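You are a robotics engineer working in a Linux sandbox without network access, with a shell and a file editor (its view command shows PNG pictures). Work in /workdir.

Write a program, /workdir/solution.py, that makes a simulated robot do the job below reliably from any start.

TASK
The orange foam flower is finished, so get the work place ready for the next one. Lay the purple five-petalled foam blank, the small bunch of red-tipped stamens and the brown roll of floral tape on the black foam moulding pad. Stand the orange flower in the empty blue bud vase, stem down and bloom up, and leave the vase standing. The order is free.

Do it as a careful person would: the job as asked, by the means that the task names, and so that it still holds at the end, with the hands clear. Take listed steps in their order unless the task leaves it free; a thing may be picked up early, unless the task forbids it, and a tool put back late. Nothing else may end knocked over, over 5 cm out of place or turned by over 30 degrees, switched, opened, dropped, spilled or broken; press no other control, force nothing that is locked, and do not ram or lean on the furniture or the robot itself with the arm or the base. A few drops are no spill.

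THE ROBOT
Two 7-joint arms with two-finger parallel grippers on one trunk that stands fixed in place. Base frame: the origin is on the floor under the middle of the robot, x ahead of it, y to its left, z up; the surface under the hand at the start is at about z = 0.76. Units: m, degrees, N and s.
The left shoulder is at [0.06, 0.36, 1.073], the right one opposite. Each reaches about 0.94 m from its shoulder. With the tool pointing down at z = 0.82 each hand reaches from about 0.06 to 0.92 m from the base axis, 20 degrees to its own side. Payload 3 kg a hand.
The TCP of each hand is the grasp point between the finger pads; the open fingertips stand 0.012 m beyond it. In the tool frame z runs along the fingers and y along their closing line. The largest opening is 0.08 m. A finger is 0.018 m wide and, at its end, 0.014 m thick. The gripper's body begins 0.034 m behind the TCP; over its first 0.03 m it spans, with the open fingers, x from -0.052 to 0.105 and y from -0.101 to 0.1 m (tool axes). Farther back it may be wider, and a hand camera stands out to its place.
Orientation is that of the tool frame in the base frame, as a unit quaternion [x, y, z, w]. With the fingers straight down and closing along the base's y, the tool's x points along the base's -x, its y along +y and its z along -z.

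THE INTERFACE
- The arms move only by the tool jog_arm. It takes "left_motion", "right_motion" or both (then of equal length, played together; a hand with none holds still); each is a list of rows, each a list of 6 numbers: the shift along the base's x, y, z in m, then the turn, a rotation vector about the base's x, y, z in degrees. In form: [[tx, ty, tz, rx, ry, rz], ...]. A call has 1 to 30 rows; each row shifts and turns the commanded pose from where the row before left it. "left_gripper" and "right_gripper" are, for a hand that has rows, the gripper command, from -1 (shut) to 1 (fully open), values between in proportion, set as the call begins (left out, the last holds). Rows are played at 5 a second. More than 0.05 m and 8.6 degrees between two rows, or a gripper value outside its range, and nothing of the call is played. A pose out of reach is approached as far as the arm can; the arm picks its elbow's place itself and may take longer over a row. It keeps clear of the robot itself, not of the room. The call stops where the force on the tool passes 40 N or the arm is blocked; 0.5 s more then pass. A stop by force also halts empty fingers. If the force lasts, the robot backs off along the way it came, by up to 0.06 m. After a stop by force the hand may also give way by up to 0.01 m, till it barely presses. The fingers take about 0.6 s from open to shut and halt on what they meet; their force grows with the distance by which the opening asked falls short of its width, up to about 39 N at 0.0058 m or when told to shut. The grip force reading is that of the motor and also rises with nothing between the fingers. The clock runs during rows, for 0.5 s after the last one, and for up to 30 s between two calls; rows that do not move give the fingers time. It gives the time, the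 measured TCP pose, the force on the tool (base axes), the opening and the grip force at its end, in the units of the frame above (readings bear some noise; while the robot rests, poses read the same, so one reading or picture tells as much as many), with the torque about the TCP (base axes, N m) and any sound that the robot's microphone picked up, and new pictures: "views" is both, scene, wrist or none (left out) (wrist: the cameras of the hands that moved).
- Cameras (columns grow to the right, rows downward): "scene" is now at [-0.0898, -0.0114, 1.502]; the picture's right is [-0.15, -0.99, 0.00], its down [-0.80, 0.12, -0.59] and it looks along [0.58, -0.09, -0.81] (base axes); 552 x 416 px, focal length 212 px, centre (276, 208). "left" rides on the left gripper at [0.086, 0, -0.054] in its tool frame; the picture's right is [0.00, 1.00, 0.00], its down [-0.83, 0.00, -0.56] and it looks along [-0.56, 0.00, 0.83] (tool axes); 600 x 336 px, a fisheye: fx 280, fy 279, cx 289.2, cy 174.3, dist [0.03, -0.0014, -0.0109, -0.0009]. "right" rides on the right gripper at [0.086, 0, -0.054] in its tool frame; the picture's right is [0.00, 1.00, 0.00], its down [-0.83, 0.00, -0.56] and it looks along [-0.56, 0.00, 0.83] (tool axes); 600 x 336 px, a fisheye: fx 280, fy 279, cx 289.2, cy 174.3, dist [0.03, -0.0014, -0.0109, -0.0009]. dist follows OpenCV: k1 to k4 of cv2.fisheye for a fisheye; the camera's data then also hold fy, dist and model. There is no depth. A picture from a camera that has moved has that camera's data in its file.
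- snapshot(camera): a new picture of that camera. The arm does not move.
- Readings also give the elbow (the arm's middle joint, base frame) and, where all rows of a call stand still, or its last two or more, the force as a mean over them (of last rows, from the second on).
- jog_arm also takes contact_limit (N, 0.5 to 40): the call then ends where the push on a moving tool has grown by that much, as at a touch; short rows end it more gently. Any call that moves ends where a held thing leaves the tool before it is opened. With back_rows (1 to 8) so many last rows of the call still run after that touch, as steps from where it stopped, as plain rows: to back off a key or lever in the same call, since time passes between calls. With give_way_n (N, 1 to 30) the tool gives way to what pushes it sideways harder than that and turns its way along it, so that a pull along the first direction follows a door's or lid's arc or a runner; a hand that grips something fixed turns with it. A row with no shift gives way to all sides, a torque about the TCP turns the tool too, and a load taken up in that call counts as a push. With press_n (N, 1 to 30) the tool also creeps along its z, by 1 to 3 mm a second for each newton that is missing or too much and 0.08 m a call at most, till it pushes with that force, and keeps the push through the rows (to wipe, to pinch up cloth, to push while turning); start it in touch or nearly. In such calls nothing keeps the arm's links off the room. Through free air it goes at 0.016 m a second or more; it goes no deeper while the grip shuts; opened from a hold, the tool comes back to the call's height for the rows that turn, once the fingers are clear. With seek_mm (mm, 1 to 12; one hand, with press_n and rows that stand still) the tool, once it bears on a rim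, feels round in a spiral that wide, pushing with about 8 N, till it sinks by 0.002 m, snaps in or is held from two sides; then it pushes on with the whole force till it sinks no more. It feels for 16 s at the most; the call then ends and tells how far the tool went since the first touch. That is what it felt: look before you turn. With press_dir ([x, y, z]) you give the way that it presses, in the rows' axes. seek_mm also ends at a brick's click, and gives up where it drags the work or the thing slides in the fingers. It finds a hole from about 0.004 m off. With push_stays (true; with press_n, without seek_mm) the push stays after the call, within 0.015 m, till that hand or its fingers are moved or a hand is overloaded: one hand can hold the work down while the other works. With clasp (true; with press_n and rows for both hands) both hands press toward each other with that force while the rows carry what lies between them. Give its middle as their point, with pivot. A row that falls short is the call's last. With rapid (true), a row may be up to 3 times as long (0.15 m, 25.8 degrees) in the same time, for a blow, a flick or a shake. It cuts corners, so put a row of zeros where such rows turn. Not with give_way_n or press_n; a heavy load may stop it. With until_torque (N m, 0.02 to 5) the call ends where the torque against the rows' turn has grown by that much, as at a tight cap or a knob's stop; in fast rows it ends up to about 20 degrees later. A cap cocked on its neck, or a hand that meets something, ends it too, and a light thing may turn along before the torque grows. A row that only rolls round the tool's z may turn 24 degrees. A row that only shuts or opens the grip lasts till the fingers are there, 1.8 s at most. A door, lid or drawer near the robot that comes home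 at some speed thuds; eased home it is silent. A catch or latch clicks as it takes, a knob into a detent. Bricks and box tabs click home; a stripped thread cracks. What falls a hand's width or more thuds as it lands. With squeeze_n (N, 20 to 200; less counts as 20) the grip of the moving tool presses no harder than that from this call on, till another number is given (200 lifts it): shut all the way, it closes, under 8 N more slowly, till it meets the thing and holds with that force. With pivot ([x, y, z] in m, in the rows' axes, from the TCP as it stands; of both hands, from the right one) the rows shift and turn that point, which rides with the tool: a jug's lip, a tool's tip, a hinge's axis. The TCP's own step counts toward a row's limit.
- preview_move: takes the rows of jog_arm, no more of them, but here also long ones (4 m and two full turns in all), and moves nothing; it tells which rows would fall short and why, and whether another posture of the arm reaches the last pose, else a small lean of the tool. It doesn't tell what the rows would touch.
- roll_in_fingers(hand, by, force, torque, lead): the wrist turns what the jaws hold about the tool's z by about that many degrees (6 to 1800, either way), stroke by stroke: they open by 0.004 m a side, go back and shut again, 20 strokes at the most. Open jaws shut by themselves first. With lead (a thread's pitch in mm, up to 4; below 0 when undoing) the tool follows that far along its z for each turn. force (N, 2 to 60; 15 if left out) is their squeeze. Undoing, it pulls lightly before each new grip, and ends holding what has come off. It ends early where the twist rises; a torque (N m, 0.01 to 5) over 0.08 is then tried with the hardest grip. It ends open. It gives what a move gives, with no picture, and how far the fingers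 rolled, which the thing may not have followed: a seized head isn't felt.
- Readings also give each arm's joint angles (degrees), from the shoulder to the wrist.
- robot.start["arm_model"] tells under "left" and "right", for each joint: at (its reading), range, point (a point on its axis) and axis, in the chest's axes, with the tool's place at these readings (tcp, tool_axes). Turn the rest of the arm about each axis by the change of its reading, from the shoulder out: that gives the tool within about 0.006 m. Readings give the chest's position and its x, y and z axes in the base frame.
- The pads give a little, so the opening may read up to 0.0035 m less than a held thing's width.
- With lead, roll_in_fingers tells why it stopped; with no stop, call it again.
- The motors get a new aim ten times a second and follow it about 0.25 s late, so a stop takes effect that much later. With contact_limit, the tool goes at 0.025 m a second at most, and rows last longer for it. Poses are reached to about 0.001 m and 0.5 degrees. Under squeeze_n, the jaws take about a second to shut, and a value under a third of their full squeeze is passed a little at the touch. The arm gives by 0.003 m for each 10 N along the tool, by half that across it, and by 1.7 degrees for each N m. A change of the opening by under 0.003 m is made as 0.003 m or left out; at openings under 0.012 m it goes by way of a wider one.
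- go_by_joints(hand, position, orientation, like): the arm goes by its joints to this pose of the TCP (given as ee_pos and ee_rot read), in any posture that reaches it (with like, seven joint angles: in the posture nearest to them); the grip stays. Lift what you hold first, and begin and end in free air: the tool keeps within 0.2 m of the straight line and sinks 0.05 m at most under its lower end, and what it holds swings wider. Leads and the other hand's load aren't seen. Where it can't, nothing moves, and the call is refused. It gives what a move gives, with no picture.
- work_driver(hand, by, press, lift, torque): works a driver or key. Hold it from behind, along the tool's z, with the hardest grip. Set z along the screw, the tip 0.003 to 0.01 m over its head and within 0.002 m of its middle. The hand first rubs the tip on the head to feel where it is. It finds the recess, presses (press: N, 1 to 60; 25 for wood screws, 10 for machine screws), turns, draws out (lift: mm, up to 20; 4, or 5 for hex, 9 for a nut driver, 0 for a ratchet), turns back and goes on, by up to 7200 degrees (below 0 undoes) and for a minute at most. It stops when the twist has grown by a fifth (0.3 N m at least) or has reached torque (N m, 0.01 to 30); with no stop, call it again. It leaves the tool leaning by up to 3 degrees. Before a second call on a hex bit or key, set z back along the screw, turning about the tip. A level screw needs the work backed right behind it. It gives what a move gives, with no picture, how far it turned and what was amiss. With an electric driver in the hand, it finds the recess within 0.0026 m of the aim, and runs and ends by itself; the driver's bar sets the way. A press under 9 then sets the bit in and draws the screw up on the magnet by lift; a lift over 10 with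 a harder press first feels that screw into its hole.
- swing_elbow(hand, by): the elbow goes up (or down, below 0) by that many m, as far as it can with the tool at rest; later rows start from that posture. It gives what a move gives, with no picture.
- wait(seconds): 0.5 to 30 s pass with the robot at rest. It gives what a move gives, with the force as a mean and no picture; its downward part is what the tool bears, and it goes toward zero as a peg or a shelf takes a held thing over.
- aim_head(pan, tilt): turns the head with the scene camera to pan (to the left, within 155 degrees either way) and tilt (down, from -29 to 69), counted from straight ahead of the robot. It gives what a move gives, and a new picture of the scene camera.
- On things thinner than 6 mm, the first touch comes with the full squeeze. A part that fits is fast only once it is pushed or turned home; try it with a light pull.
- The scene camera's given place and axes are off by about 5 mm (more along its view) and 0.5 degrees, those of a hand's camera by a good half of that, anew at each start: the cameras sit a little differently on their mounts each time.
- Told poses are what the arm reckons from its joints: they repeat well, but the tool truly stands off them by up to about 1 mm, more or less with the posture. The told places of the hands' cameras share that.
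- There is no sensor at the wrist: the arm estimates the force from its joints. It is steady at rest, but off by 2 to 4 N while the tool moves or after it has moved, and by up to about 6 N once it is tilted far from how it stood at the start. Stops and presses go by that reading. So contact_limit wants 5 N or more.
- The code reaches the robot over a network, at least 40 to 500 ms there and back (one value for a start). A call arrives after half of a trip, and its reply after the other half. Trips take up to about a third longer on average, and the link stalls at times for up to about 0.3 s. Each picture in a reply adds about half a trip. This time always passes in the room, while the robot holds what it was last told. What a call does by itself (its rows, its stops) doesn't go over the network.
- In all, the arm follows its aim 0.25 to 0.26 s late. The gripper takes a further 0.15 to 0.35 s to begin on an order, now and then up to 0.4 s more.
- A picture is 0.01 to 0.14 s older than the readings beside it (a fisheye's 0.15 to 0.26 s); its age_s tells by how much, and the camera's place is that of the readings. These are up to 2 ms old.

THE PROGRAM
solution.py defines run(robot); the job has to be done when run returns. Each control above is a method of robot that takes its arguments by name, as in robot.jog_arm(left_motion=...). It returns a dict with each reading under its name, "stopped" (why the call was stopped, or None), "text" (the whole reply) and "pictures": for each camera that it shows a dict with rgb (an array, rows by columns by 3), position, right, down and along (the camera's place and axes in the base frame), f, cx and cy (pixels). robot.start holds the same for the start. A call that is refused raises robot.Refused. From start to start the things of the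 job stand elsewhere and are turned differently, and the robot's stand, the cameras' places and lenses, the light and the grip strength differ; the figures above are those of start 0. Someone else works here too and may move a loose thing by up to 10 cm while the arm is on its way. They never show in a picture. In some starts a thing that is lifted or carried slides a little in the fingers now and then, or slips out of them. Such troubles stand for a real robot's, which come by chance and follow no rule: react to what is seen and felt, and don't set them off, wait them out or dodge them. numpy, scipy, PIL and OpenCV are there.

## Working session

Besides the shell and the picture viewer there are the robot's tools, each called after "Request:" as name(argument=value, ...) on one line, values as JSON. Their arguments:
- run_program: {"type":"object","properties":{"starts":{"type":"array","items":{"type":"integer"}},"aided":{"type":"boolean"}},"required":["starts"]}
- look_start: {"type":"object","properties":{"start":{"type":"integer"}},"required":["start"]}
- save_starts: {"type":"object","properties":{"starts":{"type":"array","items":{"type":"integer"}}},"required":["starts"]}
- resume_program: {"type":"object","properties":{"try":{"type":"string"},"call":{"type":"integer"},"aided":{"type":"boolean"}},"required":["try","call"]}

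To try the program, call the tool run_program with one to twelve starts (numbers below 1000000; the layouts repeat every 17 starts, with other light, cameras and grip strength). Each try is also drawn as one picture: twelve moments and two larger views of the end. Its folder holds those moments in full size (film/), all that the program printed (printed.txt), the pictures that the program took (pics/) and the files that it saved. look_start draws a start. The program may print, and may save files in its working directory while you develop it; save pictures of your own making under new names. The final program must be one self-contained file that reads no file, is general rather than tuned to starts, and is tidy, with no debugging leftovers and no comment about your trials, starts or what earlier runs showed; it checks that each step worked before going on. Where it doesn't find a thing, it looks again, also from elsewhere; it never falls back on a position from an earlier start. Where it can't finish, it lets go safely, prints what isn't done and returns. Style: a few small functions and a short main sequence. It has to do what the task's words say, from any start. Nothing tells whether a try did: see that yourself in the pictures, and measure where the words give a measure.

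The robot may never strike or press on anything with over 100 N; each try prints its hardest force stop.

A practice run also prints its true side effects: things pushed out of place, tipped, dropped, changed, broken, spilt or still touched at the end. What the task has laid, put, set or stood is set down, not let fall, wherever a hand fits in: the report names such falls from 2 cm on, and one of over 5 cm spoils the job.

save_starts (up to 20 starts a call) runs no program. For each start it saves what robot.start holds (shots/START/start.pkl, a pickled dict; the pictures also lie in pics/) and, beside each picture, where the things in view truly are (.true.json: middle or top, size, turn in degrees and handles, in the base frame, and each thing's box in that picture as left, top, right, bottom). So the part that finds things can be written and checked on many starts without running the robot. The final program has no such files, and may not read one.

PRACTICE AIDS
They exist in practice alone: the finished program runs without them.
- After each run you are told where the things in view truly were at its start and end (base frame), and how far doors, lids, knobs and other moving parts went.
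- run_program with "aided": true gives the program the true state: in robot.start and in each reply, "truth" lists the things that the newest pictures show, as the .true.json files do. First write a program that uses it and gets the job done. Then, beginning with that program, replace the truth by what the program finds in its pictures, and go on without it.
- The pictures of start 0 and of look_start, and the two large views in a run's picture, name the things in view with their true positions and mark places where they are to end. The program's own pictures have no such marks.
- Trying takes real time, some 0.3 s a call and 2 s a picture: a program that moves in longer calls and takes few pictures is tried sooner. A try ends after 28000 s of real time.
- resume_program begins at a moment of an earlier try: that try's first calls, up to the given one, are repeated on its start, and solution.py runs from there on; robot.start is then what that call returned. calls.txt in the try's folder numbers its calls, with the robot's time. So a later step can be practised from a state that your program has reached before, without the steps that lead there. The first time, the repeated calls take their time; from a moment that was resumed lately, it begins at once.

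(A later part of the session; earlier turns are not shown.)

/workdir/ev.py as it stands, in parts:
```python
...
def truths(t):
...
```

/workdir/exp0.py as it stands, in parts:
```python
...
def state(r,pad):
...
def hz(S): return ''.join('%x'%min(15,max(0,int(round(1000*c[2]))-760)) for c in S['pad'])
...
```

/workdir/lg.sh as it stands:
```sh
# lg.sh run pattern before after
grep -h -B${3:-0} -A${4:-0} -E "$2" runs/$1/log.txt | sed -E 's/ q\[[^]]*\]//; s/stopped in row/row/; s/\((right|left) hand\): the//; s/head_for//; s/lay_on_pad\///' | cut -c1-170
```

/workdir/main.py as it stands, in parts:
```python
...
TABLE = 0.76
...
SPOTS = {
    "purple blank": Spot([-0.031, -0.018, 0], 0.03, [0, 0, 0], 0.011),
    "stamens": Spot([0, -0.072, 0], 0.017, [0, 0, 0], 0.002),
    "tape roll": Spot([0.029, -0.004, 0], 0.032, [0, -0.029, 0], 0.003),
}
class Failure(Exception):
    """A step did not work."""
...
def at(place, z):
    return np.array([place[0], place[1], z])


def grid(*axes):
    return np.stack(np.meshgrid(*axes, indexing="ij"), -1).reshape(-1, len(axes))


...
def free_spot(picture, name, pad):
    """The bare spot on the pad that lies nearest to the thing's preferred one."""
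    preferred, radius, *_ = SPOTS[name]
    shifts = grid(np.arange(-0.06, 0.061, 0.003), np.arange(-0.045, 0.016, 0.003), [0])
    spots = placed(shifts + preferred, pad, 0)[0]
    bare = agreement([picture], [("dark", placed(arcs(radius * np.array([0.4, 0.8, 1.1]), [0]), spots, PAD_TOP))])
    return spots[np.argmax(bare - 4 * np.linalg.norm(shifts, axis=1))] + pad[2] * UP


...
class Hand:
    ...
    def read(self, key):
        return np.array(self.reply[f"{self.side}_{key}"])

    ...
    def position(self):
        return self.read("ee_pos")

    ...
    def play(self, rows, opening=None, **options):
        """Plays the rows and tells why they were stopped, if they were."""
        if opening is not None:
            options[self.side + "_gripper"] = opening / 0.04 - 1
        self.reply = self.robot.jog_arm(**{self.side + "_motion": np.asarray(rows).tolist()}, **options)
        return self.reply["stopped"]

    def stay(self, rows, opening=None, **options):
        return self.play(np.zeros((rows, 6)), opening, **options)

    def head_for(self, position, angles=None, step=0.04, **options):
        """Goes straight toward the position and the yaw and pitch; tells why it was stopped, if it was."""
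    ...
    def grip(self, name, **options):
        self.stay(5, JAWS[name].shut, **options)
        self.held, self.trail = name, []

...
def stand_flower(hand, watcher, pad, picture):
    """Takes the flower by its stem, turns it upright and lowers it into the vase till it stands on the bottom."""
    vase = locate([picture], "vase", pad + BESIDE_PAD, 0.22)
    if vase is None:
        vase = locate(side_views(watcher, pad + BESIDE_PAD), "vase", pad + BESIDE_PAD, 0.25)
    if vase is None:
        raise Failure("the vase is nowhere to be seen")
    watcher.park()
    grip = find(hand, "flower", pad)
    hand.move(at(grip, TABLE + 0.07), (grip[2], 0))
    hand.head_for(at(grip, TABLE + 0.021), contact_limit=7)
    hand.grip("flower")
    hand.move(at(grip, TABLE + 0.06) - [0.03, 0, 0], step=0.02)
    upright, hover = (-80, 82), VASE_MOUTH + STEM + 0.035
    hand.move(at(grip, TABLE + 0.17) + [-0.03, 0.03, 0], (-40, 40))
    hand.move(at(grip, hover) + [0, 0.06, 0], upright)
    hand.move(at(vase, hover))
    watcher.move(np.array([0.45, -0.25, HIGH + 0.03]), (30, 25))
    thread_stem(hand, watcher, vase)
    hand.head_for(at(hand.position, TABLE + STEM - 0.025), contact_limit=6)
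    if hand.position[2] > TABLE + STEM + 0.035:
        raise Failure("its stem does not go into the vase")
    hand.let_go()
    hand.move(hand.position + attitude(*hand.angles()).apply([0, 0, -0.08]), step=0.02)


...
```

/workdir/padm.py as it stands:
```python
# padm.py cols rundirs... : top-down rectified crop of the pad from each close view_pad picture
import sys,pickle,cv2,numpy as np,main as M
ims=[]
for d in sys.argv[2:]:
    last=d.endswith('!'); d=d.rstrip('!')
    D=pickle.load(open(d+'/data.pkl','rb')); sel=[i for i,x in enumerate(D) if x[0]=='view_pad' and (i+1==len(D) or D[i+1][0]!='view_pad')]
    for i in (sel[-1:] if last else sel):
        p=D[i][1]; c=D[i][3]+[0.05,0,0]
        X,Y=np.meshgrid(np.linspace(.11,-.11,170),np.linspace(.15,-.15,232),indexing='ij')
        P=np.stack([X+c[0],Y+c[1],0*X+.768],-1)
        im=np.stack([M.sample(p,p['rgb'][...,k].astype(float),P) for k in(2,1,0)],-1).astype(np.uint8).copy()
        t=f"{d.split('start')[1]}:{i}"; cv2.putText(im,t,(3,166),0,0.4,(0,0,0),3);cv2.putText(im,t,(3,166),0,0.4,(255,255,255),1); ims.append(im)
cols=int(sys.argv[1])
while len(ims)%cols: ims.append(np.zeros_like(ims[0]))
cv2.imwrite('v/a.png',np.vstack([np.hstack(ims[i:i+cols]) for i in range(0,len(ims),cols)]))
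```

Request:
resume_program(try="019_start103", call=53, aided=true)

```text
start 103: the program ran to its end; ended at 86 s after 7 calls; force stops 0; side effects: none; picture: runs/030_start103/film.png
truly, at the start (base frame, m): floral tape roll middle [0.414, -0.097, 0.766], turned 2.0 degrees; moulding pad middle [0.757, -0.053, 0.766]; foam flower blank middle [0.55, -0.15, 0.76], its own corners [[0.526, -0.169, 0.76], [0.56, -0.178, 0.76], [0.58, -0.145, 0.76], [0.551, -0.121, 0.76]], 100% lying open; stamen bunch middle [0.579, -0.005, 0.763], turned -137.0 degrees; foam flower middle [0.578, 0.123, 0.775], turned -90.0 degrees; blue bud vase top [0.716, 0.134, 0.768], turned -19.0 degrees; foam flower blank middle [0.683, -0.205, 0.763], its own corners [[0.652, -0.206, 0.763], [0.674, -0.233, 0.763], [0.71, -0.219, 0.763], [0.702, -0.183, 0.763]], 100% lying open; foam flower blank middle [0.741, -0.01, 0.769], its own corners [[0.714, 0.002, 0.769], [0.722, -0.032, 0.769], [0.76, -0.034, 0.769], [0.768, 0.002, 0.769]], 100% lying open; foam leaf middle [0.686, 0.31, 0.764], its own corners [[0.675, 0.333, 0.764], [0.671, 0.292, 0.764], [0.692, 0.287, 0.764], [0.705, 0.327, 0.764]], 100% lying open; foam leaf middle [0.685, 0.412, 0.764], its own corners [[0.667, 0.43, 0.764], [0.677, 0.39, 0.764], [0.698, 0.392, 0.764], [0.697, 0.434, 0.764]], 100% lying open; iron middle [0.886, -0.286, 0.858], turned -63.0 degrees; cutting mat middle [0.825, -0.1, 0.761], turned -90.0 degrees; blank tray middle [0.725, 0.36, 0.767], turned -90.0 degrees; bud vase middle [0.716, 0.134, 0.812], turned -19.0 degrees; foam flower blank middle [0.761, 0.36, 0.764], its own corners [[0.731, 0.356, 0.764], [0.756, 0.331, 0.764], [0.789, 0.349, 0.764], [0.777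, 0.384, 0.764]], 100% lying open; foam flower blank middle [0.761, 0.434, 0.764], its own corners [[0.733, 0.446, 0.764], [0.741, 0.412, 0.764], [0.78, 0.41, 0.764], [0.787, 0.446, 0.764]], 100% lying open
truly, at the end (base frame, m): floral tape roll middle [0.414, -0.097, 0.766], turned 2.0 degrees; moulding pad middle [0.757, -0.053, 0.766]; foam flower blank middle [0.727, -0.074, 0.773], its own corners [[0.705, -0.09, 0.773], [0.736, -0.095, 0.774], [0.756, -0.075, 0.774], [0.728, -0.049, 0.775]], 93% lying open; stamen bunch middle [0.745, -0.127, 0.771], turned -88.0 degrees; foam flower middle [0.578, 0.123, 0.775], turned -90.0 degrees; blue bud vase top [0.716, 0.134, 0.768], turned -19.0 degrees; cutting mat middle [0.825, -0.1, 0.761], turned -90.0 degrees; foam flower blank middle [0.741, -0.01, 0.769], its own corners [[0.714, 0.002, 0.769], [0.722, -0.032, 0.769], [0.76, -0.034, 0.769], [0.768, 0.002, 0.769]], 100% lying open; foam flower blank middle [0.683, -0.205, 0.763], its own corners [[0.652, -0.206, 0.763], [0.674, -0.233, 0.763], [0.71, -0.219, 0.763], [0.702, -0.183, 0.763]], 100% lying open; iron middle [0.886, -0.286, 0.858], turned -63.0 degrees; loose tape end middle [0.867, -0.032, 0.773], its own corners [[0.885, -0.088, 0.763], [0.898, -0.046, 0.774], [0.897, -0.045, 0.763], [0.875, -0.091, 0.763]], 93% lying open; floral tape roll middle [0.868, -0.031, 0.768], turned -90.0 degrees; ball tool middle [0.945, -0.07, 0.768], turned -37.0 degrees; stamen bunch middle [0.884, 0.037, 0.766], turned -90.0 degrees; mobile phone middle [0.973, -0.018, 0.766], turned -90.0 degrees; finished foam flower middle [0.873, 0.106, 0.773], turned -90.0 degrees
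RESULT n1 0.0106 -0.0737 z0.7817 0.772/5 low[0, 0, 0] | o0.0367 f0.1 REL[0, 0, 0] 6653 bunch[0, 1, -1, -1, -3] up [0, 0, 0]
```

```bash
cd /workdir && for r in 027 028 029; do grep -h settle runs/${r}_start103/log.txt | sed -E 's/.*\[([-0-9. ,]*)\] a.* F(\[[^]]*\]).*/\1 \2/' | paste -sd'|'; done; grep -n "def settle" -A6 main.py; sed -n 1,12p runs/027_start103/calls.txt | tail -3
```

```text
307:    def settle(self, position):
308-        """Creeps down till the height is just right or what it holds comes to rest."""
309-        for _ in range(5):
310-            if self.head_for(position, step=0.003, contact_limit=7) or abs(self.position[2] - position[2]) < 0.0004:
311-                return
312-
313-    def grip(self, name, **options):
10 13.1 s snapshot
11 15.2 s jog_arm
12 17.2 s jog_armgrep: runs/027_start103/log.txt: No such file or directory
grep: runs/028_start103/log.txt: No such file or directory
grep: runs/029_start103/log.txt: No such file or directory
```

```bash
cd /workdir && python3 - <<'EOF'
s=open('main.py').read()
def rep(a,b):
    global s
    assert s.count(a)==1,(s.count(a),a)
    s=s.replace(a,b)
rep('''        for _ in range(5):
            if self.head_for(position, step=0.003, contact_limit=7) or abs(self.position[2] - position[2]) < 0.0004:
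                return
''','''        stopped = self.head_for(position, step=0.003, contact_limit=7)
        for _ in range(6):
            error = position[2] - self.position[2]
            if stopped or abs(error) < 0.0005:
                return
            stopped = self.play([[0, 0, 0.6 * error, 0, 0, 0]], contact_limit=7)
''')
rep('''    preferred, radius, *_ = SPOTS[name]
    shifts = grid(np.arange(-0.06, 0.061, 0.003), np.arange(-0.045, 0.016, 0.003), [0])
''','''    preferred, radius, grip, _ = SPOTS[name]
    shifts = grid(np.arange(-0.06, 0.061, 0.003), np.arange(-0.045, 0.016, 0.003), [0])
    shifts = shifts[(shifts + preferred + grip) @ [1, -1, 0] < 0.088]  # the iron stands past the far right corner
''')
rep('''    hand.head_for(at(grip, TABLE + 0.021), contact_limit=7)
    hand.grip("flower")
''','''    hand.head_for(at(grip, TABLE + 0.021), contact_limit=7)
    if hand.position[2] > TABLE + 0.035:
        raise Failure("something is in the hand's way")
    hand.grip("flower")
''')
open('main.py','w').write(s)
EOF
cat main.py hook.py > solution.py && python3 -c "import solution"
cat > moved.py <<'EOF'
# report finds that differ from the layout's start positions, slips and failures
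import sys,re,glob,json,numpy as np,ev
L={}
for d in glob.glob('shots/*'):
    n=int(d.split('/')[1]); T={}
    for f in glob.glob(d+'/pics/*.true.json'): T.update(ev.truths(json.load(open(f))['things']))
    L.setdefault(n%17,{}).update(T)
for d in sys.argv[1:]:
    n=int(d.split('start')[1]); T=L[n%17]; out=[]; tag=''; last={}
    for l in open(d+'/log.txt'):
        if l.startswith('PIC'): tag=l.split()[2]; k=l.split()[1]
        m=re.match(r'   ([a-z ]+) \[([^]]*)\] ([0-9.]+)',l)
        if m and m[1] in T and (tag=='hover_over' or m[1] in('vase','pad') and tag in('view_pad','side_views')):
            q=np.array(eval(m[2])); e=(q-T[m[1]])[:2]
            if np.hypot(*e)>0.02 and float(m[3])>0.6 and np.hypot(*(e-last.get(m[1],0)))>0.02: out.append(f"{k}:{m[1]} {(1000*e).round().astype(int).tolist()} s{m[3]}"); last[m[1]]=e
        if 'held thing left' in l: out.append('SLIP@'+l.split()[0])
    zs=[]; prev=''
    for l in open(d+'/log.txt'):
        if 'lay_on_pad/let_go' in l: zs.append(re.search(r', (0\.[0-9]+)\] a',l)[1])
    print(d[5:],'rel',' '.join(zs),'settle',sum('settle' in l for l in open(d+'/log.txt')),'|','; '.join(out))
EOF
python3 moved.py runs/019* runs/017*
```

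```text
019_start100 rel 0.7909 0.7842 0.7856 settle 0 | 
019_start101 rel 0.7917 0.7841 0.7854 settle 0 | 
019_start102 rel 0.7908 0.7834 0.7839 0.7847 0.7841 settle 0 | 17:stamens [274, 317] s0.99
019_start103 rel 0.7905 0.7847 0.7851 settle 0 | 22:tape roll [6, -98] s0.85
019_start104 rel 0.7908 0.7845 0.7849 settle 0 | 
019_start105 rel 0.7911 0.7836 0.7848 settle 0 | 
017_start43 rel 0.7899 0.7819 0.7817 settle 0 | SLIP@76; 12:stamens [100, 101] s0.84
017_start44 rel 0.7908 0.7821 0.7827 settle 0 | SLIP@96; 13:stamens [35, 178] s0.98; 36:stamens [-20, 183] s0.94
017_start48 rel 0.7908 0.7813 0.7816 settle 0 | 
017_start52 rel 0.7914 0.7903 0.7824 0.782 0.7904 0.792 0.7907 0.7907 settle 0 | 11:purple blank [182, 73] s0.96; SLIP@126; 43:purple blank [197, 37] s0.96; 51:purple blank [170, 74] s0.93; 59:stamens [172, -142] s0.90; 73:purple blank [188, 35] s0.88; 81:purple blank [169, 77] s0.82
017_start59 rel 0.7914 0.7834 0.7833 settle 0 | 
017_start62 rel 0.7905 0.7813 0.7829 settle 0 | 
```

Request:
run_program(starts=[106,107,108,109,110,111,112,113])

```text
start 106: the program ran to its end; ended at 216 s after 145 calls; force stops 0; side effects: none; picture: runs/031_start106/film.png
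truly, at the start (base frame, m): floral tape roll middle [0.356, -0.071, 0.766], turned -94.0 degrees; moulding pad middle [0.707, -0.003, 0.766]; foam flower blank middle [0.5, -0.1, 0.76], its own corners [[0.476, -0.119, 0.76], [0.51, -0.128, 0.76], [0.53, -0.095, 0.76], [0.501, -0.071, 0.76]], 100% lying open; stamen bunch middle [0.438, -0.01, 0.763], turned 30.0 degrees; foam flower middle [0.528, 0.173, 0.775], turned -90.0 degrees; blue bud vase top [0.712, 0.166, 0.768], turned 135.0 degrees; iron middle [0.836, -0.236, 0.858], turned -63.0 degrees; foam flower blank middle [0.633, -0.155, 0.763], its own corners [[0.602, -0.156, 0.763], [0.624, -0.183, 0.763], [0.66, -0.169, 0.763], [0.652, -0.133, 0.763]], 100% lying open; foam leaf middle [0.636, 0.36, 0.764], its own corners [[0.625, 0.384, 0.764], [0.621, 0.342, 0.764], [0.642, 0.338, 0.764], [0.655, 0.377, 0.764]], 100% lying open; cutting mat middle [0.775, -0.05, 0.761], turned -90.0 degrees; foam leaf middle [0.635, 0.462, 0.764], its own corners [[0.617, 0.48, 0.764], [0.627, 0.44, 0.764], [0.648, 0.443, 0.764], [0.647, 0.485, 0.764]], 100% lying open; foam flower blank middle [0.691, 0.04, 0.769], its own corners [[0.664, 0.052, 0.769], [0.672, 0.018, 0.769], [0.71, 0.016, 0.769], [0.718, 0.053, 0.769]], 100% lying open; blank tray middle [0.675, 0.41, 0.767], turned -90.0 degrees; foam flower blank middle [0.711, 0.41, 0.764], its own corners [[0.681, 0.406, 0.764], [0.705, 0.381, 0.764], [0.739, 0.399, 0.764], [0.727, 0.434, 0.764]], 100% lying open; bud vase middle [0.712, 0.166, 0.812], turned 135.0 degrees; sponge middle [0.655, -0.435, 0.776]
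truly, at the end (base frame, m): floral tape roll middle [0.734, -0.006, 0.775], turned -87.0 degrees; moulding pad middle [0.707, -0.003, 0.766]; foam flower blank middle [0.676, -0.023, 0.772], its own corners [[0.654, -0.04, 0.773], [0.689, -0.045, 0.769], [0.705, -0.015, 0.769], [0.672, 0.0, 0.772]], 94% lying open; stamen bunch middle [0.759, -0.062, 0.771], turned 110.0 degrees; foam flower middle [0.706, 0.163, 0.853], turned -150.0 degrees; blue bud vase top [0.712, 0.166, 0.768], turned 135.0 degrees; foam leaf middle [0.635, 0.462, 0.764], its own corners [[0.617, 0.48, 0.764], [0.627, 0.44, 0.764], [0.648, 0.443, 0.764], [0.647, 0.485, 0.764]], 100% lying open; art brush middle [0.595, -0.52, 0.765], turned -88.0 degrees; sponge middle [0.655, -0.435, 0.776]; foam leaf middle [0.636, 0.36, 0.764], its own corners [[0.625, 0.384, 0.764], [0.621, 0.342, 0.764], [0.642, 0.338, 0.764], [0.655, 0.377, 0.764]], 100% lying open; blank tray middle [0.675, 0.41, 0.767], turned -90.0 degrees; foam flower blank middle [0.711, 0.484, 0.764], its own corners [[0.683, 0.496, 0.764], [0.691, 0.462, 0.764], [0.73, 0.46, 0.764], [0.737, 0.497, 0.764]], 100% lying open; foam flower blank middle [0.711, 0.41, 0.764], its own corners [[0.681, 0.406, 0.764], [0.705, 0.381, 0.764], [0.739, 0.399, 0.764], [0.727, 0.434, 0.764]], 100% lying open; index card middle [0.655, -0.575, 0.761], turned -93.0 degrees; foam flower blank middle [0.633, -0.155, 0.763], its own corners [[0.602, -0.156, 0.763], [0.624, -0.183, 0.763], [0.66, -0.169, 0.763], [0.652, -0.133, 0.763]], 100% lying open
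All done.

start 107: the program ran to its end; ended at 242 s after 141 calls; force stops 0; side effects: none; picture: runs/031_start107/film.png
truly, at the start (base frame, m): floral tape roll middle [0.407, 0.017, 0.766], turned 156.0 degrees; moulding pad middle [0.757, -0.103, 0.766]; foam flower blank middle [0.55, -0.2, 0.76], its own corners [[0.526, -0.219, 0.76], [0.56, -0.228, 0.76], [0.58, -0.195, 0.76], [0.551, -0.171, 0.76]], 100% lying open; stamen bunch middle [0.553, -0.506, 0.763], turned 125.0 degrees; foam flower middle [0.578, 0.073, 0.775], turned -90.0 degrees; blue bud vase top [0.739, 0.057, 0.768], turned -61.0 degrees; bud vase middle [0.739, 0.057, 0.812], turned -61.0 degrees; foam leaf middle [0.686, 0.26, 0.764], its own corners [[0.675, 0.284, 0.764], [0.671, 0.242, 0.764], [0.692, 0.238, 0.764], [0.705, 0.277, 0.764]], 100% lying open; foam flower blank middle [0.683, -0.255, 0.763], its own corners [[0.652, -0.256, 0.763], [0.674, -0.283, 0.763], [0.71, -0.269, 0.763], [0.702, -0.233, 0.763]], 100% lying open; blank tray middle [0.725, 0.31, 0.767], turned -90.0 degrees; foam flower blank middle [0.761, 0.31, 0.764], its own corners [[0.731, 0.306, 0.764], [0.755, 0.281, 0.764], [0.789, 0.299, 0.764], [0.777, 0.334, 0.764]], 100% lying open; foam leaf middle [0.685, 0.362, 0.764], its own corners [[0.667, 0.38, 0.764], [0.677, 0.34, 0.764], [0.698, 0.343, 0.764], [0.697, 0.385, 0.764]], 100% lying open; foam flower blank middle [0.761, 0.384, 0.764], its own corners [[0.733, 0.396, 0.764], [0.741, 0.362, 0.764], [0.78, 0.36, 0.764], [0.787, 0.397, 0.764]], 100% lying open; foam flower blank middle [0.741, -0.06, 0.769], its own corners [[0.714, -0.048, 0.769], [0.722, -0.082, 0.769], [0.76, -0.084, 0.769], [0.768, -0.047, 0.769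]], 100% lying open; ball tool middle [0.873, 0.29, 0.77], turned 90.0 degrees; iron middle [0.886, -0.336, 0.858], turned -63.0 degrees
truly, at the end (base frame, m): floral tape roll middle [0.789, -0.106, 0.775], turned 163.0 degrees; moulding pad middle [0.757, -0.103, 0.766]; foam flower blank middle [0.728, -0.125, 0.771], its own corners [[0.706, -0.144, 0.771], [0.743, -0.145, 0.77], [0.756, -0.119, 0.775], [0.727, -0.098, 0.77]], 98% lying open; stamen bunch middle [0.791, -0.176, 0.771], turned 91.0 degrees; foam flower middle [0.731, 0.055, 0.855], turned -150.0 degrees; blue bud vase top [0.739, 0.057, 0.768], turned -61.0 degrees; foam leaf middle [0.685, 0.362, 0.764], its own corners [[0.667, 0.38, 0.764], [0.677, 0.34, 0.764], [0.698, 0.343, 0.764], [0.697, 0.385, 0.764]], 100% lying open; foam flower blank middle [0.683, -0.255, 0.763], its own corners [[0.652, -0.256, 0.763], [0.674, -0.283, 0.763], [0.71, -0.269, 0.763], [0.702, -0.233, 0.763]], 100% lying open; sponge middle [0.705, -0.535, 0.776]; art brush middle [0.645, -0.62, 0.765], turned -88.0 degrees; foam leaf middle [0.686, 0.26, 0.764], its own corners [[0.675, 0.284, 0.764], [0.671, 0.242, 0.764], [0.692, 0.238, 0.764], [0.705, 0.277, 0.764]], 100% lying open; blank tray middle [0.725, 0.31, 0.767], turned -90.0 degrees; foam flower blank middle [0.761, 0.384, 0.764], its own corners [[0.733, 0.396, 0.764], [0.741, 0.362, 0.764], [0.78, 0.36, 0.764], [0.787, 0.397, 0.764]], 100% lying open
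truly, parts that move: iron heat dial turns from 0 (shut) to 270 (open) degrees: 0 at the start, 0 to 0 on the way, 0 at the end
All done.

start 108: the program ran to its end; ended at 263 s after 146 calls; force stops 0; side effects: none; picture: runs/031_start108/film.png
truly, at the start (base frame, m): floral tape roll middle [0.495, -0.213, 0.766], turned 146.0 degrees; moulding pad middle [0.807, -0.153, 0.766]; foam flower blank middle [0.6, -0.25, 0.76], its own corners [[0.576, -0.269, 0.76], [0.61, -0.278, 0.76], [0.63, -0.245, 0.76], [0.601, -0.221, 0.76]], 100% lying open; stamen bunch middle [0.535, -0.509, 0.763], turned 122.0 degrees; foam flower middle [0.628, 0.023, 0.775], turned -90.0 degrees; blue bud vase top [0.825, 0.048, 0.768], turned -49.0 degrees; foam flower blank middle [0.733, -0.305, 0.763], its own corners [[0.702, -0.306, 0.763], [0.724, -0.333, 0.763], [0.76, -0.319, 0.763], [0.752, -0.283, 0.763]], 100% lying open; foam leaf middle [0.736, 0.21, 0.764], its own corners [[0.725, 0.234, 0.764], [0.721, 0.192, 0.764], [0.742, 0.188, 0.764], [0.755, 0.227, 0.764]], 100% lying open; foam leaf middle [0.735, 0.312, 0.764], its own corners [[0.717, 0.33, 0.764], [0.727, 0.29, 0.764], [0.748, 0.293, 0.764], [0.747, 0.335, 0.764]], 100% lying open; blank tray middle [0.775, 0.26, 0.767], turned -90.0 degrees; foam flower blank middle [0.791, -0.11, 0.769], its own corners [[0.764, -0.098, 0.769], [0.772, -0.132, 0.769], [0.81, -0.134, 0.769], [0.818, -0.097, 0.769]], 100% lying open; iron middle [0.936, -0.386, 0.858], turned -63.0 degrees; bud vase middle [0.825, 0.048, 0.812], turned -49.0 degrees; sponge middle [0.755, -0.585, 0.776]; foam flower blank middle [0.811, 0.26, 0.764], its own corners [[0.781, 0.256, 0.764], [0.805, 0.231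, 0.764], [0.839, 0.249, 0.764], [0.827, 0.284, 0.764]], 100% lying open; cutting mat middle [0.875, -0.2, 0.761], turned -90.0 degrees
truly, at the end (base frame, m): floral tape roll middle [0.84, -0.163, 0.775], turned 150.0 degrees; moulding pad middle [0.807, -0.153, 0.766]; foam flower blank middle [0.78, -0.181, 0.773], its own corners [[0.761, -0.201, 0.773], [0.799, -0.195, 0.769], [0.807, -0.17, 0.776], [0.775, -0.161, 0.769]], 88% lying open; stamen bunch middle [0.842, -0.226, 0.771], turned 97.0 degrees; foam flower middle [0.824, 0.055, 0.855], turned -151.0 degrees; blue bud vase top [0.825, 0.048, 0.768], turned -49.0 degrees; foam flower blank middle [0.733, -0.305, 0.763], its own corners [[0.702, -0.306, 0.763], [0.724, -0.333, 0.763], [0.76, -0.319, 0.763], [0.752, -0.283, 0.763]], 100% lying open; foam leaf middle [0.735, 0.312, 0.764], its own corners [[0.717, 0.33, 0.764], [0.727, 0.29, 0.764], [0.748, 0.293, 0.764], [0.747, 0.335, 0.764]], 100% lying open
truly, parts that move: iron heat dial turns from 0 (shut) to 270 (open) degrees: 0 at the start, 0 to 0 on the way, 0 at the end
All done.

start 109: the program ran to its end; ended at 220 s after 138 calls; force stops 0; side effects: none; picture: runs/031_start109/film.png
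truly, at the start (base frame, m): floral tape roll middle [0.587, -0.28, 0.766], turned 35.0 degrees; moulding pad middle [0.807, -0.103, 0.766]; foam flower blank middle [0.6, -0.2, 0.76], its own corners [[0.576, -0.219, 0.76], [0.61, -0.228, 0.76], [0.63, -0.195, 0.76], [0.601, -0.171, 0.76]], 100% lying open; stamen bunch middle [0.529, -0.15, 0.763], turned 76.0 degrees; foam flower middle [0.628, 0.073, 0.775], turned -90.0 degrees; blue bud vase top [0.827, 0.078, 0.768], turned -180.0 degrees; foam leaf middle [0.736, 0.26, 0.764], its own corners [[0.725, 0.284, 0.764], [0.721, 0.242, 0.764], [0.742, 0.238, 0.764], [0.755, 0.277, 0.764]], 100% lying open; foam leaf middle [0.735, 0.362, 0.764], its own corners [[0.717, 0.38, 0.764], [0.727, 0.34, 0.764], [0.748, 0.343, 0.764], [0.747, 0.385, 0.764]], 100% lying open; blank tray middle [0.775, 0.31, 0.767], turned -90.0 degrees; foam flower blank middle [0.811, 0.31, 0.764], its own corners [[0.781, 0.306, 0.764], [0.805, 0.281, 0.764], [0.839, 0.299, 0.764], [0.827, 0.334, 0.764]], 100% lying open; foam flower blank middle [0.733, -0.255, 0.763], its own corners [[0.702, -0.256, 0.763], [0.724, -0.283, 0.763], [0.76, -0.269, 0.763], [0.752, -0.233, 0.763]], 100% lying open; foam flower blank middle [0.811, 0.384, 0.764], its own corners [[0.783, 0.396, 0.764], [0.791, 0.362, 0.764], [0.83, 0.36, 0.764], [0.837, 0.397, 0.764]], 100% lying open; bud vase middle [0.827, 0.078, 0.812], turned -180.0 degrees; ball tool middle [0.923, 0.29, 0.77], turned 90.0 degrees; foam flower blank middle [0.791, -0.06, 0.769], its own corners [[0.764, -0.048, 0.769], [0.772, -0.082, 0.769], [0.81, -0.084, 0.769], [0.818, -0.047, 0.769]], 100% lying open
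truly, at the end (base frame, m): floral tape roll middle [0.833, -0.117, 0.775], turned 49.0 degrees; moulding pad middle [0.807, -0.103, 0.766]; foam flower blank middle [0.779, -0.126, 0.774], its own corners [[0.757, -0.144, 0.774], [0.789, -0.15, 0.774], [0.809, -0.122, 0.769], [0.781, -0.099, 0.779]], 100% lying open; stamen bunch middle [0.84, -0.175, 0.771], turned 100.0 degrees; foam flower middle [0.818, 0.077, 0.855], turned -151.0 degrees; blue bud vase top [0.827, 0.078, 0.768], turned -180.0 degrees; foam leaf middle [0.735, 0.362, 0.764], its own corners [[0.717, 0.38, 0.764], [0.727, 0.34, 0.764], [0.748, 0.343, 0.764], [0.747, 0.385, 0.764]], 100% lying open; foam flower blank middle [0.733, -0.255, 0.763], its own corners [[0.702, -0.256, 0.763], [0.724, -0.283, 0.763], [0.76, -0.269, 0.763], [0.752, -0.233, 0.763]], 100% lying open
All done.

start 110: the program ran to its end; ended at 212 s after 149 calls; force stops 0; side effects: none; picture: runs/031_start110/film.png
truly, at the start (base frame, m): floral tape roll middle [0.44, -0.029, 0.766], turned -170.0 degrees; moulding pad middle [0.757, -0.103, 0.766]; foam flower blank middle [0.55, -0.2, 0.76], its own corners [[0.526, -0.219, 0.76], [0.56, -0.228, 0.76], [0.58, -0.195, 0.76], [0.551, -0.171, 0.76]], 100% lying open; stamen bunch middle [0.418, -0.268, 0.763], turned 73.0 degrees; foam flower middle [0.578, 0.073, 0.775], turned -90.0 degrees; blue bud vase top [0.754, 0.057, 0.768], turned 86.0 degrees; foam leaf middle [0.686, 0.26, 0.764], its own corners [[0.675, 0.283, 0.764], [0.671, 0.242, 0.764], [0.692, 0.237, 0.764], [0.705, 0.277, 0.764]], 100% lying open; foam flower blank middle [0.683, -0.255, 0.763], its own corners [[0.652, -0.256, 0.763], [0.674, -0.283,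 0.763], [0.71, -0.269, 0.763], [0.702, -0.233, 0.763]], 100% lying open; foam leaf middle [0.685, 0.362, 0.764], its own corners [[0.667, 0.38, 0.764], [0.677, 0.34, 0.764], [0.698, 0.342, 0.764], [0.697, 0.384, 0.764]], 100% lying open; blank tray middle [0.725, 0.31, 0.767], turned -90.0 degrees; foam flower blank middle [0.741, -0.06, 0.769], its own corners [[0.714, -0.048, 0.769], [0.722, -0.082, 0.769], [0.76, -0.084, 0.769], [0.768, -0.048, 0.769]], 100% lying open; iron middle [0.886, -0.336, 0.858], turned -63.0 degrees; foam flower blank middle [0.761, 0.31, 0.764], its own corners [[0.731, 0.306, 0.764], [0.755, 0.281, 0.764], [0.789, 0.299, 0.764], [0.777, 0.334, 0.764]], 100% lying open; bud vase middle [0.754, 0.057, 0.812], turned 86.0 degrees; foam flower blank middle [0.761, 0.384, 0.764], its own corners [[0.733, 0.396, 0.764], [0.741, 0.362, 0.764], [0.78, 0.36, 0.764], [0.787, 0.396, 0.764]], 100% lying open; cutting mat middle [0.825, -0.15, 0.761], turned -90.0 degrees
truly, at the end (base frame, m): floral tape roll middle [0.782, -0.103, 0.775], turned -163.0 degrees; moulding pad middle [0.757, -0.103, 0.766]; foam flower blank middle [0.726, -0.125, 0.772], its own corners [[0.705, -0.141, 0.773], [0.737, -0.146, 0.77], [0.756, -0.122, 0.769], [0.723, -0.101, 0.772]], 90% lying open; stamen bunch middle [0.791, -0.172, 0.771], turned 93.0 degrees; foam flower middle [0.748, 0.05, 0.855], turned -149.0 degrees; blue bud vase top [0.754, 0.057, 0.768], turned 86.0 degrees; foam leaf middle [0.685, 0.362, 0.764], its own corners [[0.667, 0.38, 0.764], [0.677, 0.34, 0.764], [0.698, 0.342, 0.764], [0.697, 0.384, 0.764]], 100% lying open; foam flower blank middle [0.683, -0.255, 0.763], its own corners [[0.652, -0.256, 0.763], [0.674, -0.283, 0.763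], [0.71, -0.269, 0.763], [0.702, -0.233, 0.763]], 100% lying open; sponge middle [0.705, -0.535, 0.776]; art brush middle [0.645, -0.62, 0.765], turned -88.0 degrees; foam leaf middle [0.686, 0.26, 0.764], its own corners [[0.675, 0.283, 0.764], [0.671, 0.242, 0.764], [0.692, 0.237, 0.764], [0.705, 0.277, 0.764]], 100% lying open; blank tray middle [0.725, 0.31, 0.767], turned -90.0 degrees; foam flower blank middle [0.761, 0.384, 0.764], its own corners [[0.733, 0.396, 0.764], [0.741, 0.362, 0.764], [0.78, 0.36, 0.764], [0.787, 0.396, 0.764]], 100% lying open
All done.

start 111: the program ran to its end; ended at 225 s after 153 calls; force stops 0; side effects: none; picture: runs/031_start111/film.png
truly, at the start (base frame, m): floral tape roll middle [0.446, -0.104, 0.766], turned 99.0 degrees; moulding pad middle [0.757, -0.103, 0.766]; foam flower blank middle [0.55, -0.2, 0.76], its own corners [[0.526, -0.219, 0.76], [0.56, -0.228, 0.76], [0.58, -0.195, 0.76], [0.551, -0.171, 0.76]], 100% lying open; stamen bunch middle [0.479, -0.301, 0.763], turned -87.0 degrees; foam flower middle [0.578, 0.073, 0.775], turned -90.0 degrees; blue bud vase top [0.763, 0.03, 0.768], turned 66.0 degrees; foam leaf middle [0.686, 0.26, 0.764], its own corners [[0.675, 0.283, 0.764], [0.671, 0.242, 0.764], [0.692, 0.237, 0.764], [0.705, 0.277, 0.764]], 100% lying open; foam leaf middle [0.685, 0.362, 0.764], its own corners [[0.667, 0.38, 0.764], [0.677, 0.34, 0.764], [0.698, 0.342, 0.764], [0.697, 0.384, 0.764]], 100% lying open; foam flower blank middle [0.683, -0.255, 0.763], its own corners [[0.652, -0.256, 0.763], [0.674, -0.283, 0.763], [0.71, -0.269, 0.763], [0.702, -0.233, 0.763]], 100% lying open; blank tray middle [0.725, 0.31, 0.767], turned -90.0 degrees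; foam flower blank middle [0.761, 0.31, 0.764], its own corners [[0.731, 0.306, 0.764], [0.755, 0.281, 0.764], [0.789, 0.299, 0.764], [0.777, 0.334, 0.764]], 100% lying open; iron middle [0.886, -0.336, 0.858], turned -63.0 degrees; foam flower blank middle [0.761, 0.384, 0.764], its own corners [[0.733, 0.396, 0.764], [0.741, 0.362, 0.764], [0.78, 0.36, 0.764], [0.787, 0.396, 0.764]], 100% lying open; ball tool middle [0.873, 0.29, 0.77], turned 90.0 degrees; foam flower blank middle [0.741, -0.06, 0.769], its own corners [[0.714, -0.048, 0.769], [0.722, -0.082, 0.769], [0.76, -0.084, 0.769], [0.768, -0.048, 0.769]], 100% lying open; bud vase middle [0.763, 0.03, 0.812], turned 66.0 degrees
truly, at the end (base frame, m): floral tape roll middle [0.783, -0.107, 0.775], turned 115.0 degrees; moulding pad middle [0.757, -0.103, 0.766]; foam flower blank middle [0.73, -0.123, 0.771], its own corners [[0.708, -0.14, 0.77], [0.743, -0.146, 0.769], [0.758, -0.112, 0.769], [0.726, -0.099, 0.774]], 97% lying open; stamen bunch middle [0.737, -0.178, 0.771], turned -86.0 degrees; foam flower middle [0.763, 0.022, 0.855], turned -148.0 degrees; blue bud vase top [0.763, 0.03, 0.768], turned 66.0 degrees; foam leaf middle [0.685, 0.362, 0.764], its own corners [[0.667, 0.38, 0.764], [0.677, 0.34, 0.764], [0.698, 0.342, 0.764], [0.697, 0.384, 0.764]], 100% lying open; foam flower blank middle [0.683, -0.255, 0.763], its own corners [[0.652, -0.256, 0.763], [0.674, -0.283, 0.763], [0.71, -0.269, 0.763], [0.702, -0.233, 0.763]], 100% lying open; sponge middle [0.705, -0.535, 0.776]; art brush middle [0.645, -0.62, 0.765], turned -88.0 degrees; foam leaf middle [0.686, 0.26, 0.764], its own corners [[0.675, 0.283, 0.764], [0.671, 0.242, 0.764], [0.692, 0.237, 0.764], [0.705, 0.277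, 0.764]], 100% lying open; blank tray middle [0.725, 0.31, 0.767], turned -90.0 degrees; foam flower blank middle [0.761, 0.384, 0.764], its own corners [[0.733, 0.396, 0.764], [0.741, 0.362, 0.764], [0.78, 0.36, 0.764], [0.787, 0.396, 0.764]], 100% lying open
All done.

start 112: the program ran to its end; ended at 288 s after 181 calls; force stops 0; side effects: none; picture: runs/031_start112/film.png
truly, at the start (base frame, m): floral tape roll middle [0.427, -0.078, 0.766], turned -31.0 degrees; moulding pad middle [0.757, -0.053, 0.766]; foam flower blank middle [0.55, -0.15, 0.76], its own corners [[0.526, -0.169, 0.76], [0.56, -0.178, 0.76], [0.58, -0.145, 0.76], [0.551, -0.121, 0.76]], 100% lying open; stamen bunch middle [0.572, -0.348, 0.763], turned 128.0 degrees; foam flower middle [0.578, 0.123, 0.775], turned -90.0 degrees; blue bud vase top [0.769, 0.1, 0.768], turned 107.0 degrees; foam flower blank middle [0.683, -0.205, 0.763], its own corners [[0.652, -0.206, 0.763], [0.674, -0.233, 0.763], [0.71, -0.219, 0.763], [0.702, -0.183, 0.763]], 100% lying open; foam flower blank middle [0.741, -0.01, 0.769], its own corners [[0.714, 0.002, 0.769], [0.722, -0.032, 0.769], [0.76, -0.034, 0.769], [0.768, 0.003, 0.769]], 100% lying open; foam leaf middle [0.686, 0.31, 0.764], its own corners [[0.675, 0.334, 0.764], [0.671, 0.292, 0.764], [0.692, 0.288, 0.764], [0.705, 0.327, 0.764]], 100% lying open; iron middle [0.886, -0.286, 0.858], turned -63.0 degrees; cutting mat middle [0.825, -0.1, 0.761], turned -90.0 degrees; foam leaf middle [0.685, 0.412, 0.764], its own corners [[0.667, 0.43, 0.764], [0.677, 0.39, 0.764], [0.698, 0.393, 0.764], [0.697, 0.435, 0.764]], 100% lying open; blank tray middle [0.725, 0.36, 0.767], turned -90.0 degrees; bud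 vase middle [0.769, 0.1, 0.812], turned 107.0 degrees; foam flower blank middle [0.761, 0.36, 0.764], its own corners [[0.731, 0.356, 0.764], [0.755, 0.331, 0.764], [0.789, 0.349, 0.764], [0.777, 0.384, 0.764]], 100% lying open; sponge middle [0.705, -0.485, 0.776]
truly, at the end (base frame, m): floral tape roll middle [0.785, -0.059, 0.775], turned -20.0 degrees; moulding pad middle [0.757, -0.053, 0.766]; foam flower blank middle [0.726, -0.078, 0.772], its own corners [[0.702, -0.093, 0.775], [0.735, -0.101, 0.775], [0.755, -0.077, 0.772], [0.729, -0.051, 0.771]], 100% lying open; stamen bunch middle [0.788, -0.127, 0.771], turned 92.0 degrees; foam flower middle [0.762, 0.095, 0.855], turned -155.0 degrees; blue bud vase top [0.769, 0.1, 0.768], turned 107.0 degrees; foam leaf middle [0.685, 0.412, 0.764], its own corners [[0.667, 0.43, 0.764], [0.677, 0.39, 0.764], [0.698, 0.393, 0.764], [0.697, 0.435, 0.764]], 100% lying open; sponge middle [0.705, -0.485, 0.776]; art brush middle [0.645, -0.57, 0.765], turned -88.0 degrees; foam leaf middle [0.686, 0.31, 0.764], its own corners [[0.675, 0.334, 0.764], [0.671, 0.292, 0.764], [0.692, 0.288, 0.764], [0.705, 0.327, 0.764]], 100% lying open; blank tray middle [0.725, 0.36, 0.767], turned -90.0 degrees; foam flower blank middle [0.683, -0.205, 0.763], its own corners [[0.652, -0.206, 0.763], [0.674, -0.233, 0.763], [0.71, -0.219, 0.763], [0.702, -0.183, 0.763]], 100% lying open; foam flower blank middle [0.761, 0.434, 0.764], its own corners [[0.733, 0.446, 0.764], [0.741, 0.412, 0.764], [0.78, 0.41, 0.764], [0.787, 0.447, 0.764]], 100% lying open
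truly, parts that move: iron heat dial turns from 0 (shut) to 270 (open) degrees: 0 at the start, 0 to 0 on the way, 0 at the end
tape roll: it is not between the fingers
All done.

start 113: the program ran to its end; ended at 210 s after 145 calls; force stops 0; side effects: none; picture: runs/031_start113/film.png
truly, at the start (base frame, m): floral tape roll middle [0.551, -0.18, 0.766], turned -107.0 degrees; moulding pad middle [0.807, -0.153, 0.766]; foam flower blank middle [0.6, -0.25, 0.76], its own corners [[0.576, -0.269, 0.76], [0.61, -0.278, 0.76], [0.63, -0.245, 0.76], [0.601, -0.221, 0.76]], 100% lying open; stamen bunch middle [0.568, -0.461, 0.763], turned -124.0 degrees; foam flower middle [0.628, 0.023, 0.775], turned -90.0 degrees; blue bud vase top [0.757, 0.007, 0.768], turned -98.0 degrees; foam flower blank middle [0.733, -0.305, 0.763], its own corners [[0.702, -0.306, 0.763], [0.724, -0.333, 0.763], [0.76, -0.319, 0.763], [0.752, -0.283, 0.763]], 100% lying open; bud vase middle [0.757, 0.007, 0.812], turned -98.0 degrees; iron middle [0.936, -0.386, 0.858], turned -63.0 degrees; foam leaf middle [0.736, 0.21, 0.764], its own corners [[0.725, 0.233, 0.764], [0.721, 0.192, 0.764], [0.742, 0.187, 0.764], [0.755, 0.227, 0.764]], 100% lying open; foam flower blank middle [0.791, -0.11, 0.769], its own corners [[0.764, -0.098, 0.769], [0.772, -0.132, 0.769], [0.81, -0.134, 0.769], [0.818, -0.098, 0.769]], 100% lying open; cutting mat middle [0.875, -0.2, 0.761], turned -90.0 degrees; foam leaf middle [0.735, 0.312, 0.764], its own corners [[0.717, 0.33, 0.764], [0.727, 0.29, 0.764], [0.748, 0.292, 0.764], [0.747, 0.334, 0.764]], 100% lying open; blank tray middle [0.775, 0.26, 0.767], turned -90.0 degrees; sponge middle [0.755, -0.585,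 0.776]; foam flower blank middle [0.811, 0.26, 0.764], its own corners [[0.781, 0.256, 0.764], [0.805, 0.231, 0.764], [0.839, 0.249, 0.764], [0.827, 0.284, 0.764]], 100% lying open
truly, at the end (base frame, m): floral tape roll middle [0.837, -0.165, 0.775], turned -94.0 degrees; moulding pad middle [0.8, -0.146, 0.766]; foam flower blank middle [0.764, -0.169, 0.771], its own corners [[0.742, -0.188, 0.771], [0.778, -0.191, 0.772], [0.794, -0.164, 0.774], [0.764, -0.143, 0.772]], 100% lying open; stamen bunch middle [0.785, -0.234, 0.771], turned -63.0 degrees; foam flower middle [0.749, 0.01, 0.855], turned -149.0 degrees; blue bud vase top [0.757, 0.007, 0.768], turned -98.0 degrees; foam flower blank middle [0.733, -0.305, 0.763], its own corners [[0.702, -0.306, 0.763], [0.724, -0.333, 0.763], [0.76, -0.319, 0.763], [0.752, -0.283, 0.763]], 100% lying open; foam leaf middle [0.735, 0.312, 0.764], its own corners [[0.717, 0.33, 0.764], [0.727, 0.29, 0.764], [0.748, 0.292, 0.764], [0.747, 0.334, 0.764]], 100% lying open
truly, parts that move: iron heat dial turns from 0 (shut) to 270 (open) degrees: 0 at the start, 0 to 0 on the way, 0 at the end
All done.
```

```bash
cd /workdir && python3 moved.py runs/031*; python3 kick.py runs/031_start113 runs/031_start106; python3 padm.py 5 runs/031_start113 runs/031_start106 runs/031_start10[789]! runs/031_start11[012]!; sh lg.sh 031_start113 "settle" 0 1 | cut -c1-120
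```

```text
031_start106 rel 0.7906 0.7823 0.7833 settle 6 | 
031_start107 rel 0.7912 0.7818 0.7826 settle 5 | 
031_start108 rel 0.7908 0.7818 0.7842 settle 3 | 
031_start109 rel 0.791 0.7822 0.7837 settle 5 | 
031_start110 rel 0.7916 0.7823 0.7828 settle 4 | 
031_start111 rel 0.7906 0.7824 0.7835 settle 8 | 
031_start112 rel 0.7914 0.7818 0.7832 settle 5 | 18:tape roll [21, 93] s0.92
031_start113 rel 0.7916 0.7825 0.784 settle 3 | 
031_start113 P: pad2/0 w2/4 | S: pad1/0 w0/0 p0/2 | T: pad10/2 w11/0 p14/0 | -: pad1/0 w0/3 p0/0
031_start106 P: pad0/0 w1/9 | S: pad1/0 w2/1 p2/0 | T: pad2/0 w2/2 p0/0 | -: pad2/0 w1/0 p1/0
35 r settle/ [0.7772, -0.1762, 0.7913] a[5. 0.] F[0.4, -0.2, 0.6] o0.002 41.9  
37 r let_go/stay [0.7769, -0.1767, 0.7916] a[5. 0.] F[1.2, 0.1, 0.7] o0.0281 0.1  
--
77 r settle/ [0.8103, -0.2283, 0.7818] a[5. 0.] F[0.8, 0.0, -0.2] o0.0264 32.0  
78 r let_go/stay [0.8101, -0.2282, 0.7825] a[5. 0.] F[1.2, -0.1, 0.1] o0.0363 0.0  
--
114 r settle/ [0.8389, -0.1911, 0.784] a[5. 5.] F[0.5, -1.7, 1.1] o0.0079 41.6  
116 r let_go/stay [0.839, -0.1912, 0.784] a[5. 5.] F[0.1, -1.0, 0.1] o0.0178 0.2  Traceback (most recent call last):
  File "/workdir/padm.py", line 6, in <module>
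    D=pickle.load(open(d+'/data.pkl','rb')); sel=[i for i,x in enumerate(D) if x[0]=='view_pad' and (i+1==len(D) or D[i+1][0]!='view_pad')]
                  ~~~~^^^^^^^^^^^^^^^^^^^^
FileNotFoundError: [Errno 2] No such file or directory: 'runs/031_start10[789]/data.pkl'
```

View /workdir/v/a.png

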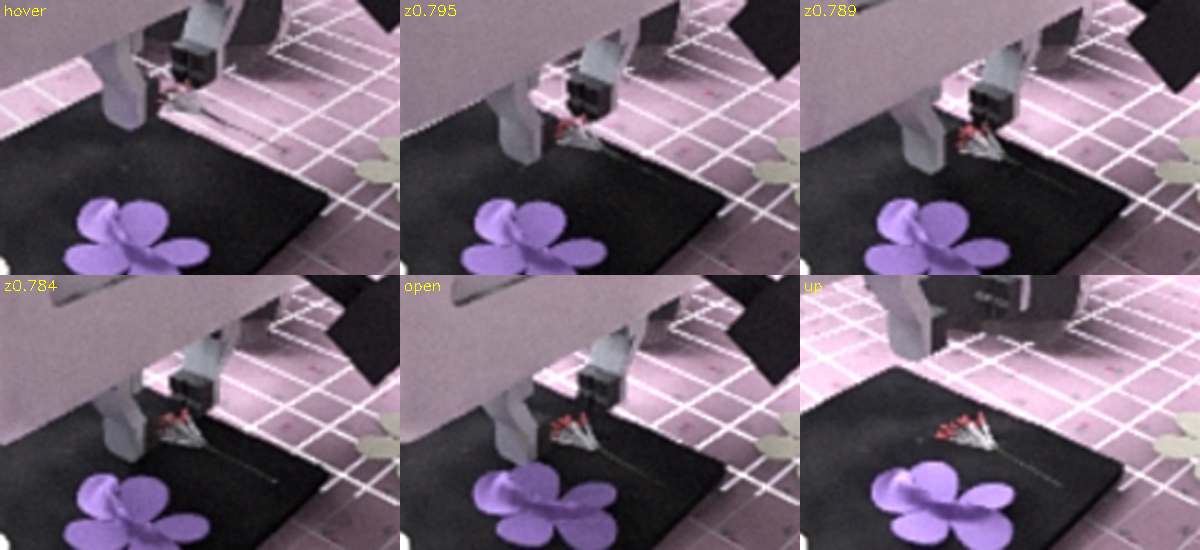

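```bash
cd /workdir && python3 padm.py 5 runs/031_start113 runs/031_start106 $(for n in 107 108 109 110 111; do echo runs/031_start$n'!'; done); sh lg.sh 031_start106 "^PIC (8|9) " 0 9 | cut -c1-100 | grep -E "stamens|grip|settle|let_go|pad"; grep -A1 "^PIC 6 " runs/031_start106/log.txt
```

```text
   stamens [0.4338, -0.0024, 122.2875] 0.75
64 r grip/stay [0.4242, 0.0134, 0.7723] a[-58.  -0.] F[-0.8, 0.3, 0.6] o0.0266 18.2  
PIC 9 lay_on_pad
   pad [0.6965, -0.0017, 5.175] 0.85
72 r settle/ [0.7169, -0.0759, 0.7824] a[5. 0.] F[-0.7, 1.0, 0.5] o0.0266 18.8  
74 r let_go/stay [0.7169, -0.076, 0.7823] a[5. 0.] F[-1.1, 1.0, 0.6] o0.0357 0.1  
88 r run/view_pad/ [0.5798, -0.081, 1.0507] a[ 0. -0.] F[0.6, -0.2, 1.4] o0.0794 0.0  
PIC 6 view_pad
   pad [0.7066, -0.0024, 5.0625] 0.97
```

View /workdir/v/a.png

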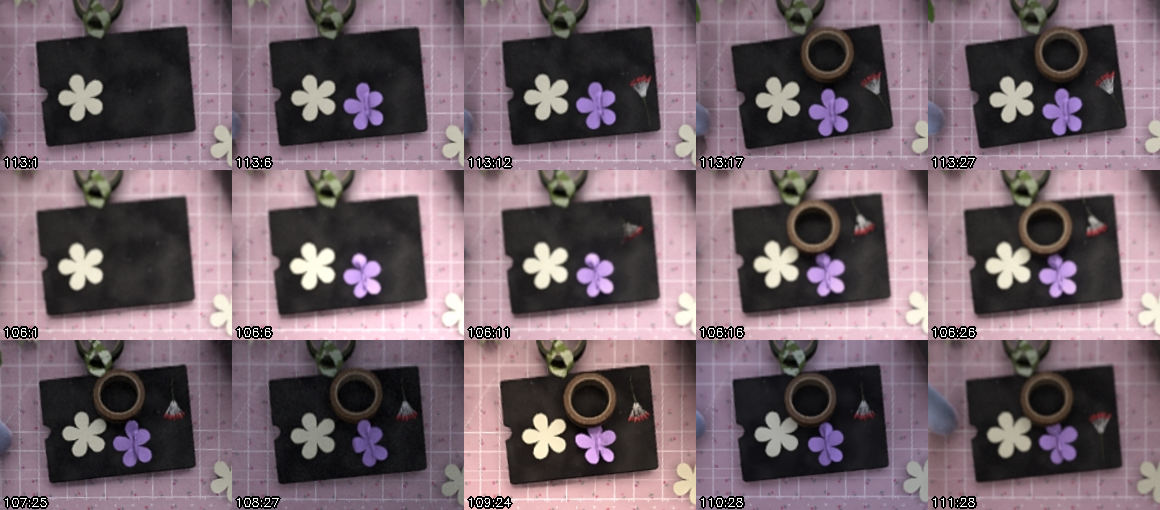

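```bash
cd /workdir && awk '$2>66 && $2<78' runs/031_start106/calls.txt; awk '$2>106 && $2<119' runs/031_start113/calls.txt; cat > exp.py <<'EOF'
def run(robot):
    R=Hand(robot,'right'); P=R.position
    r=robot.snapshot(camera='right'); pad=np.array([x for x in r['truth'] if x['name']=='moulding pad'][0]['centre'])
    def show(tag,r):
        x=[x for x in r['truth'] if x['name']=='stamen bunch' and abs(x['size'][1]-.064)<.002]
        print(tag,R.position,R.read('opening'),[(x['centre'],x['yaw'],x['tilt'],x['foot_top_z']) for x in x],hz(state(r,pad)))
    show('held',r)
    R.stay(1,0.036); show('open',R.reply)
    for k in range(3): R.stay(1); show('wait',R.reply)
    R.head_for(at(P,0.83),step=0.02); show('up',R.reply)
    R.stay(10); show('wait',R.reply)
EOF
cat main.py hook.py exp0.py exp.py > solution.py
```

```text
51 67.8 s jog_arm
52 69.5 s jog_arm
53 69.7 s snapshot
54 72.5 s jog_arm
55 74.4 s jog_arm
56 75.6 s jog_arm
57 77.4 s jog_arm
78 107.4 s jog_arm
79 108.3 s jog_arm
80 109.5 s jog_arm
81 111.3 s jog_arm
82 111.4 s snapshot
83 114.1 s jog_arm
84 115.7 s jog_arm
85 116.9 s jog_arm
86 118.7 s jog_arm
```

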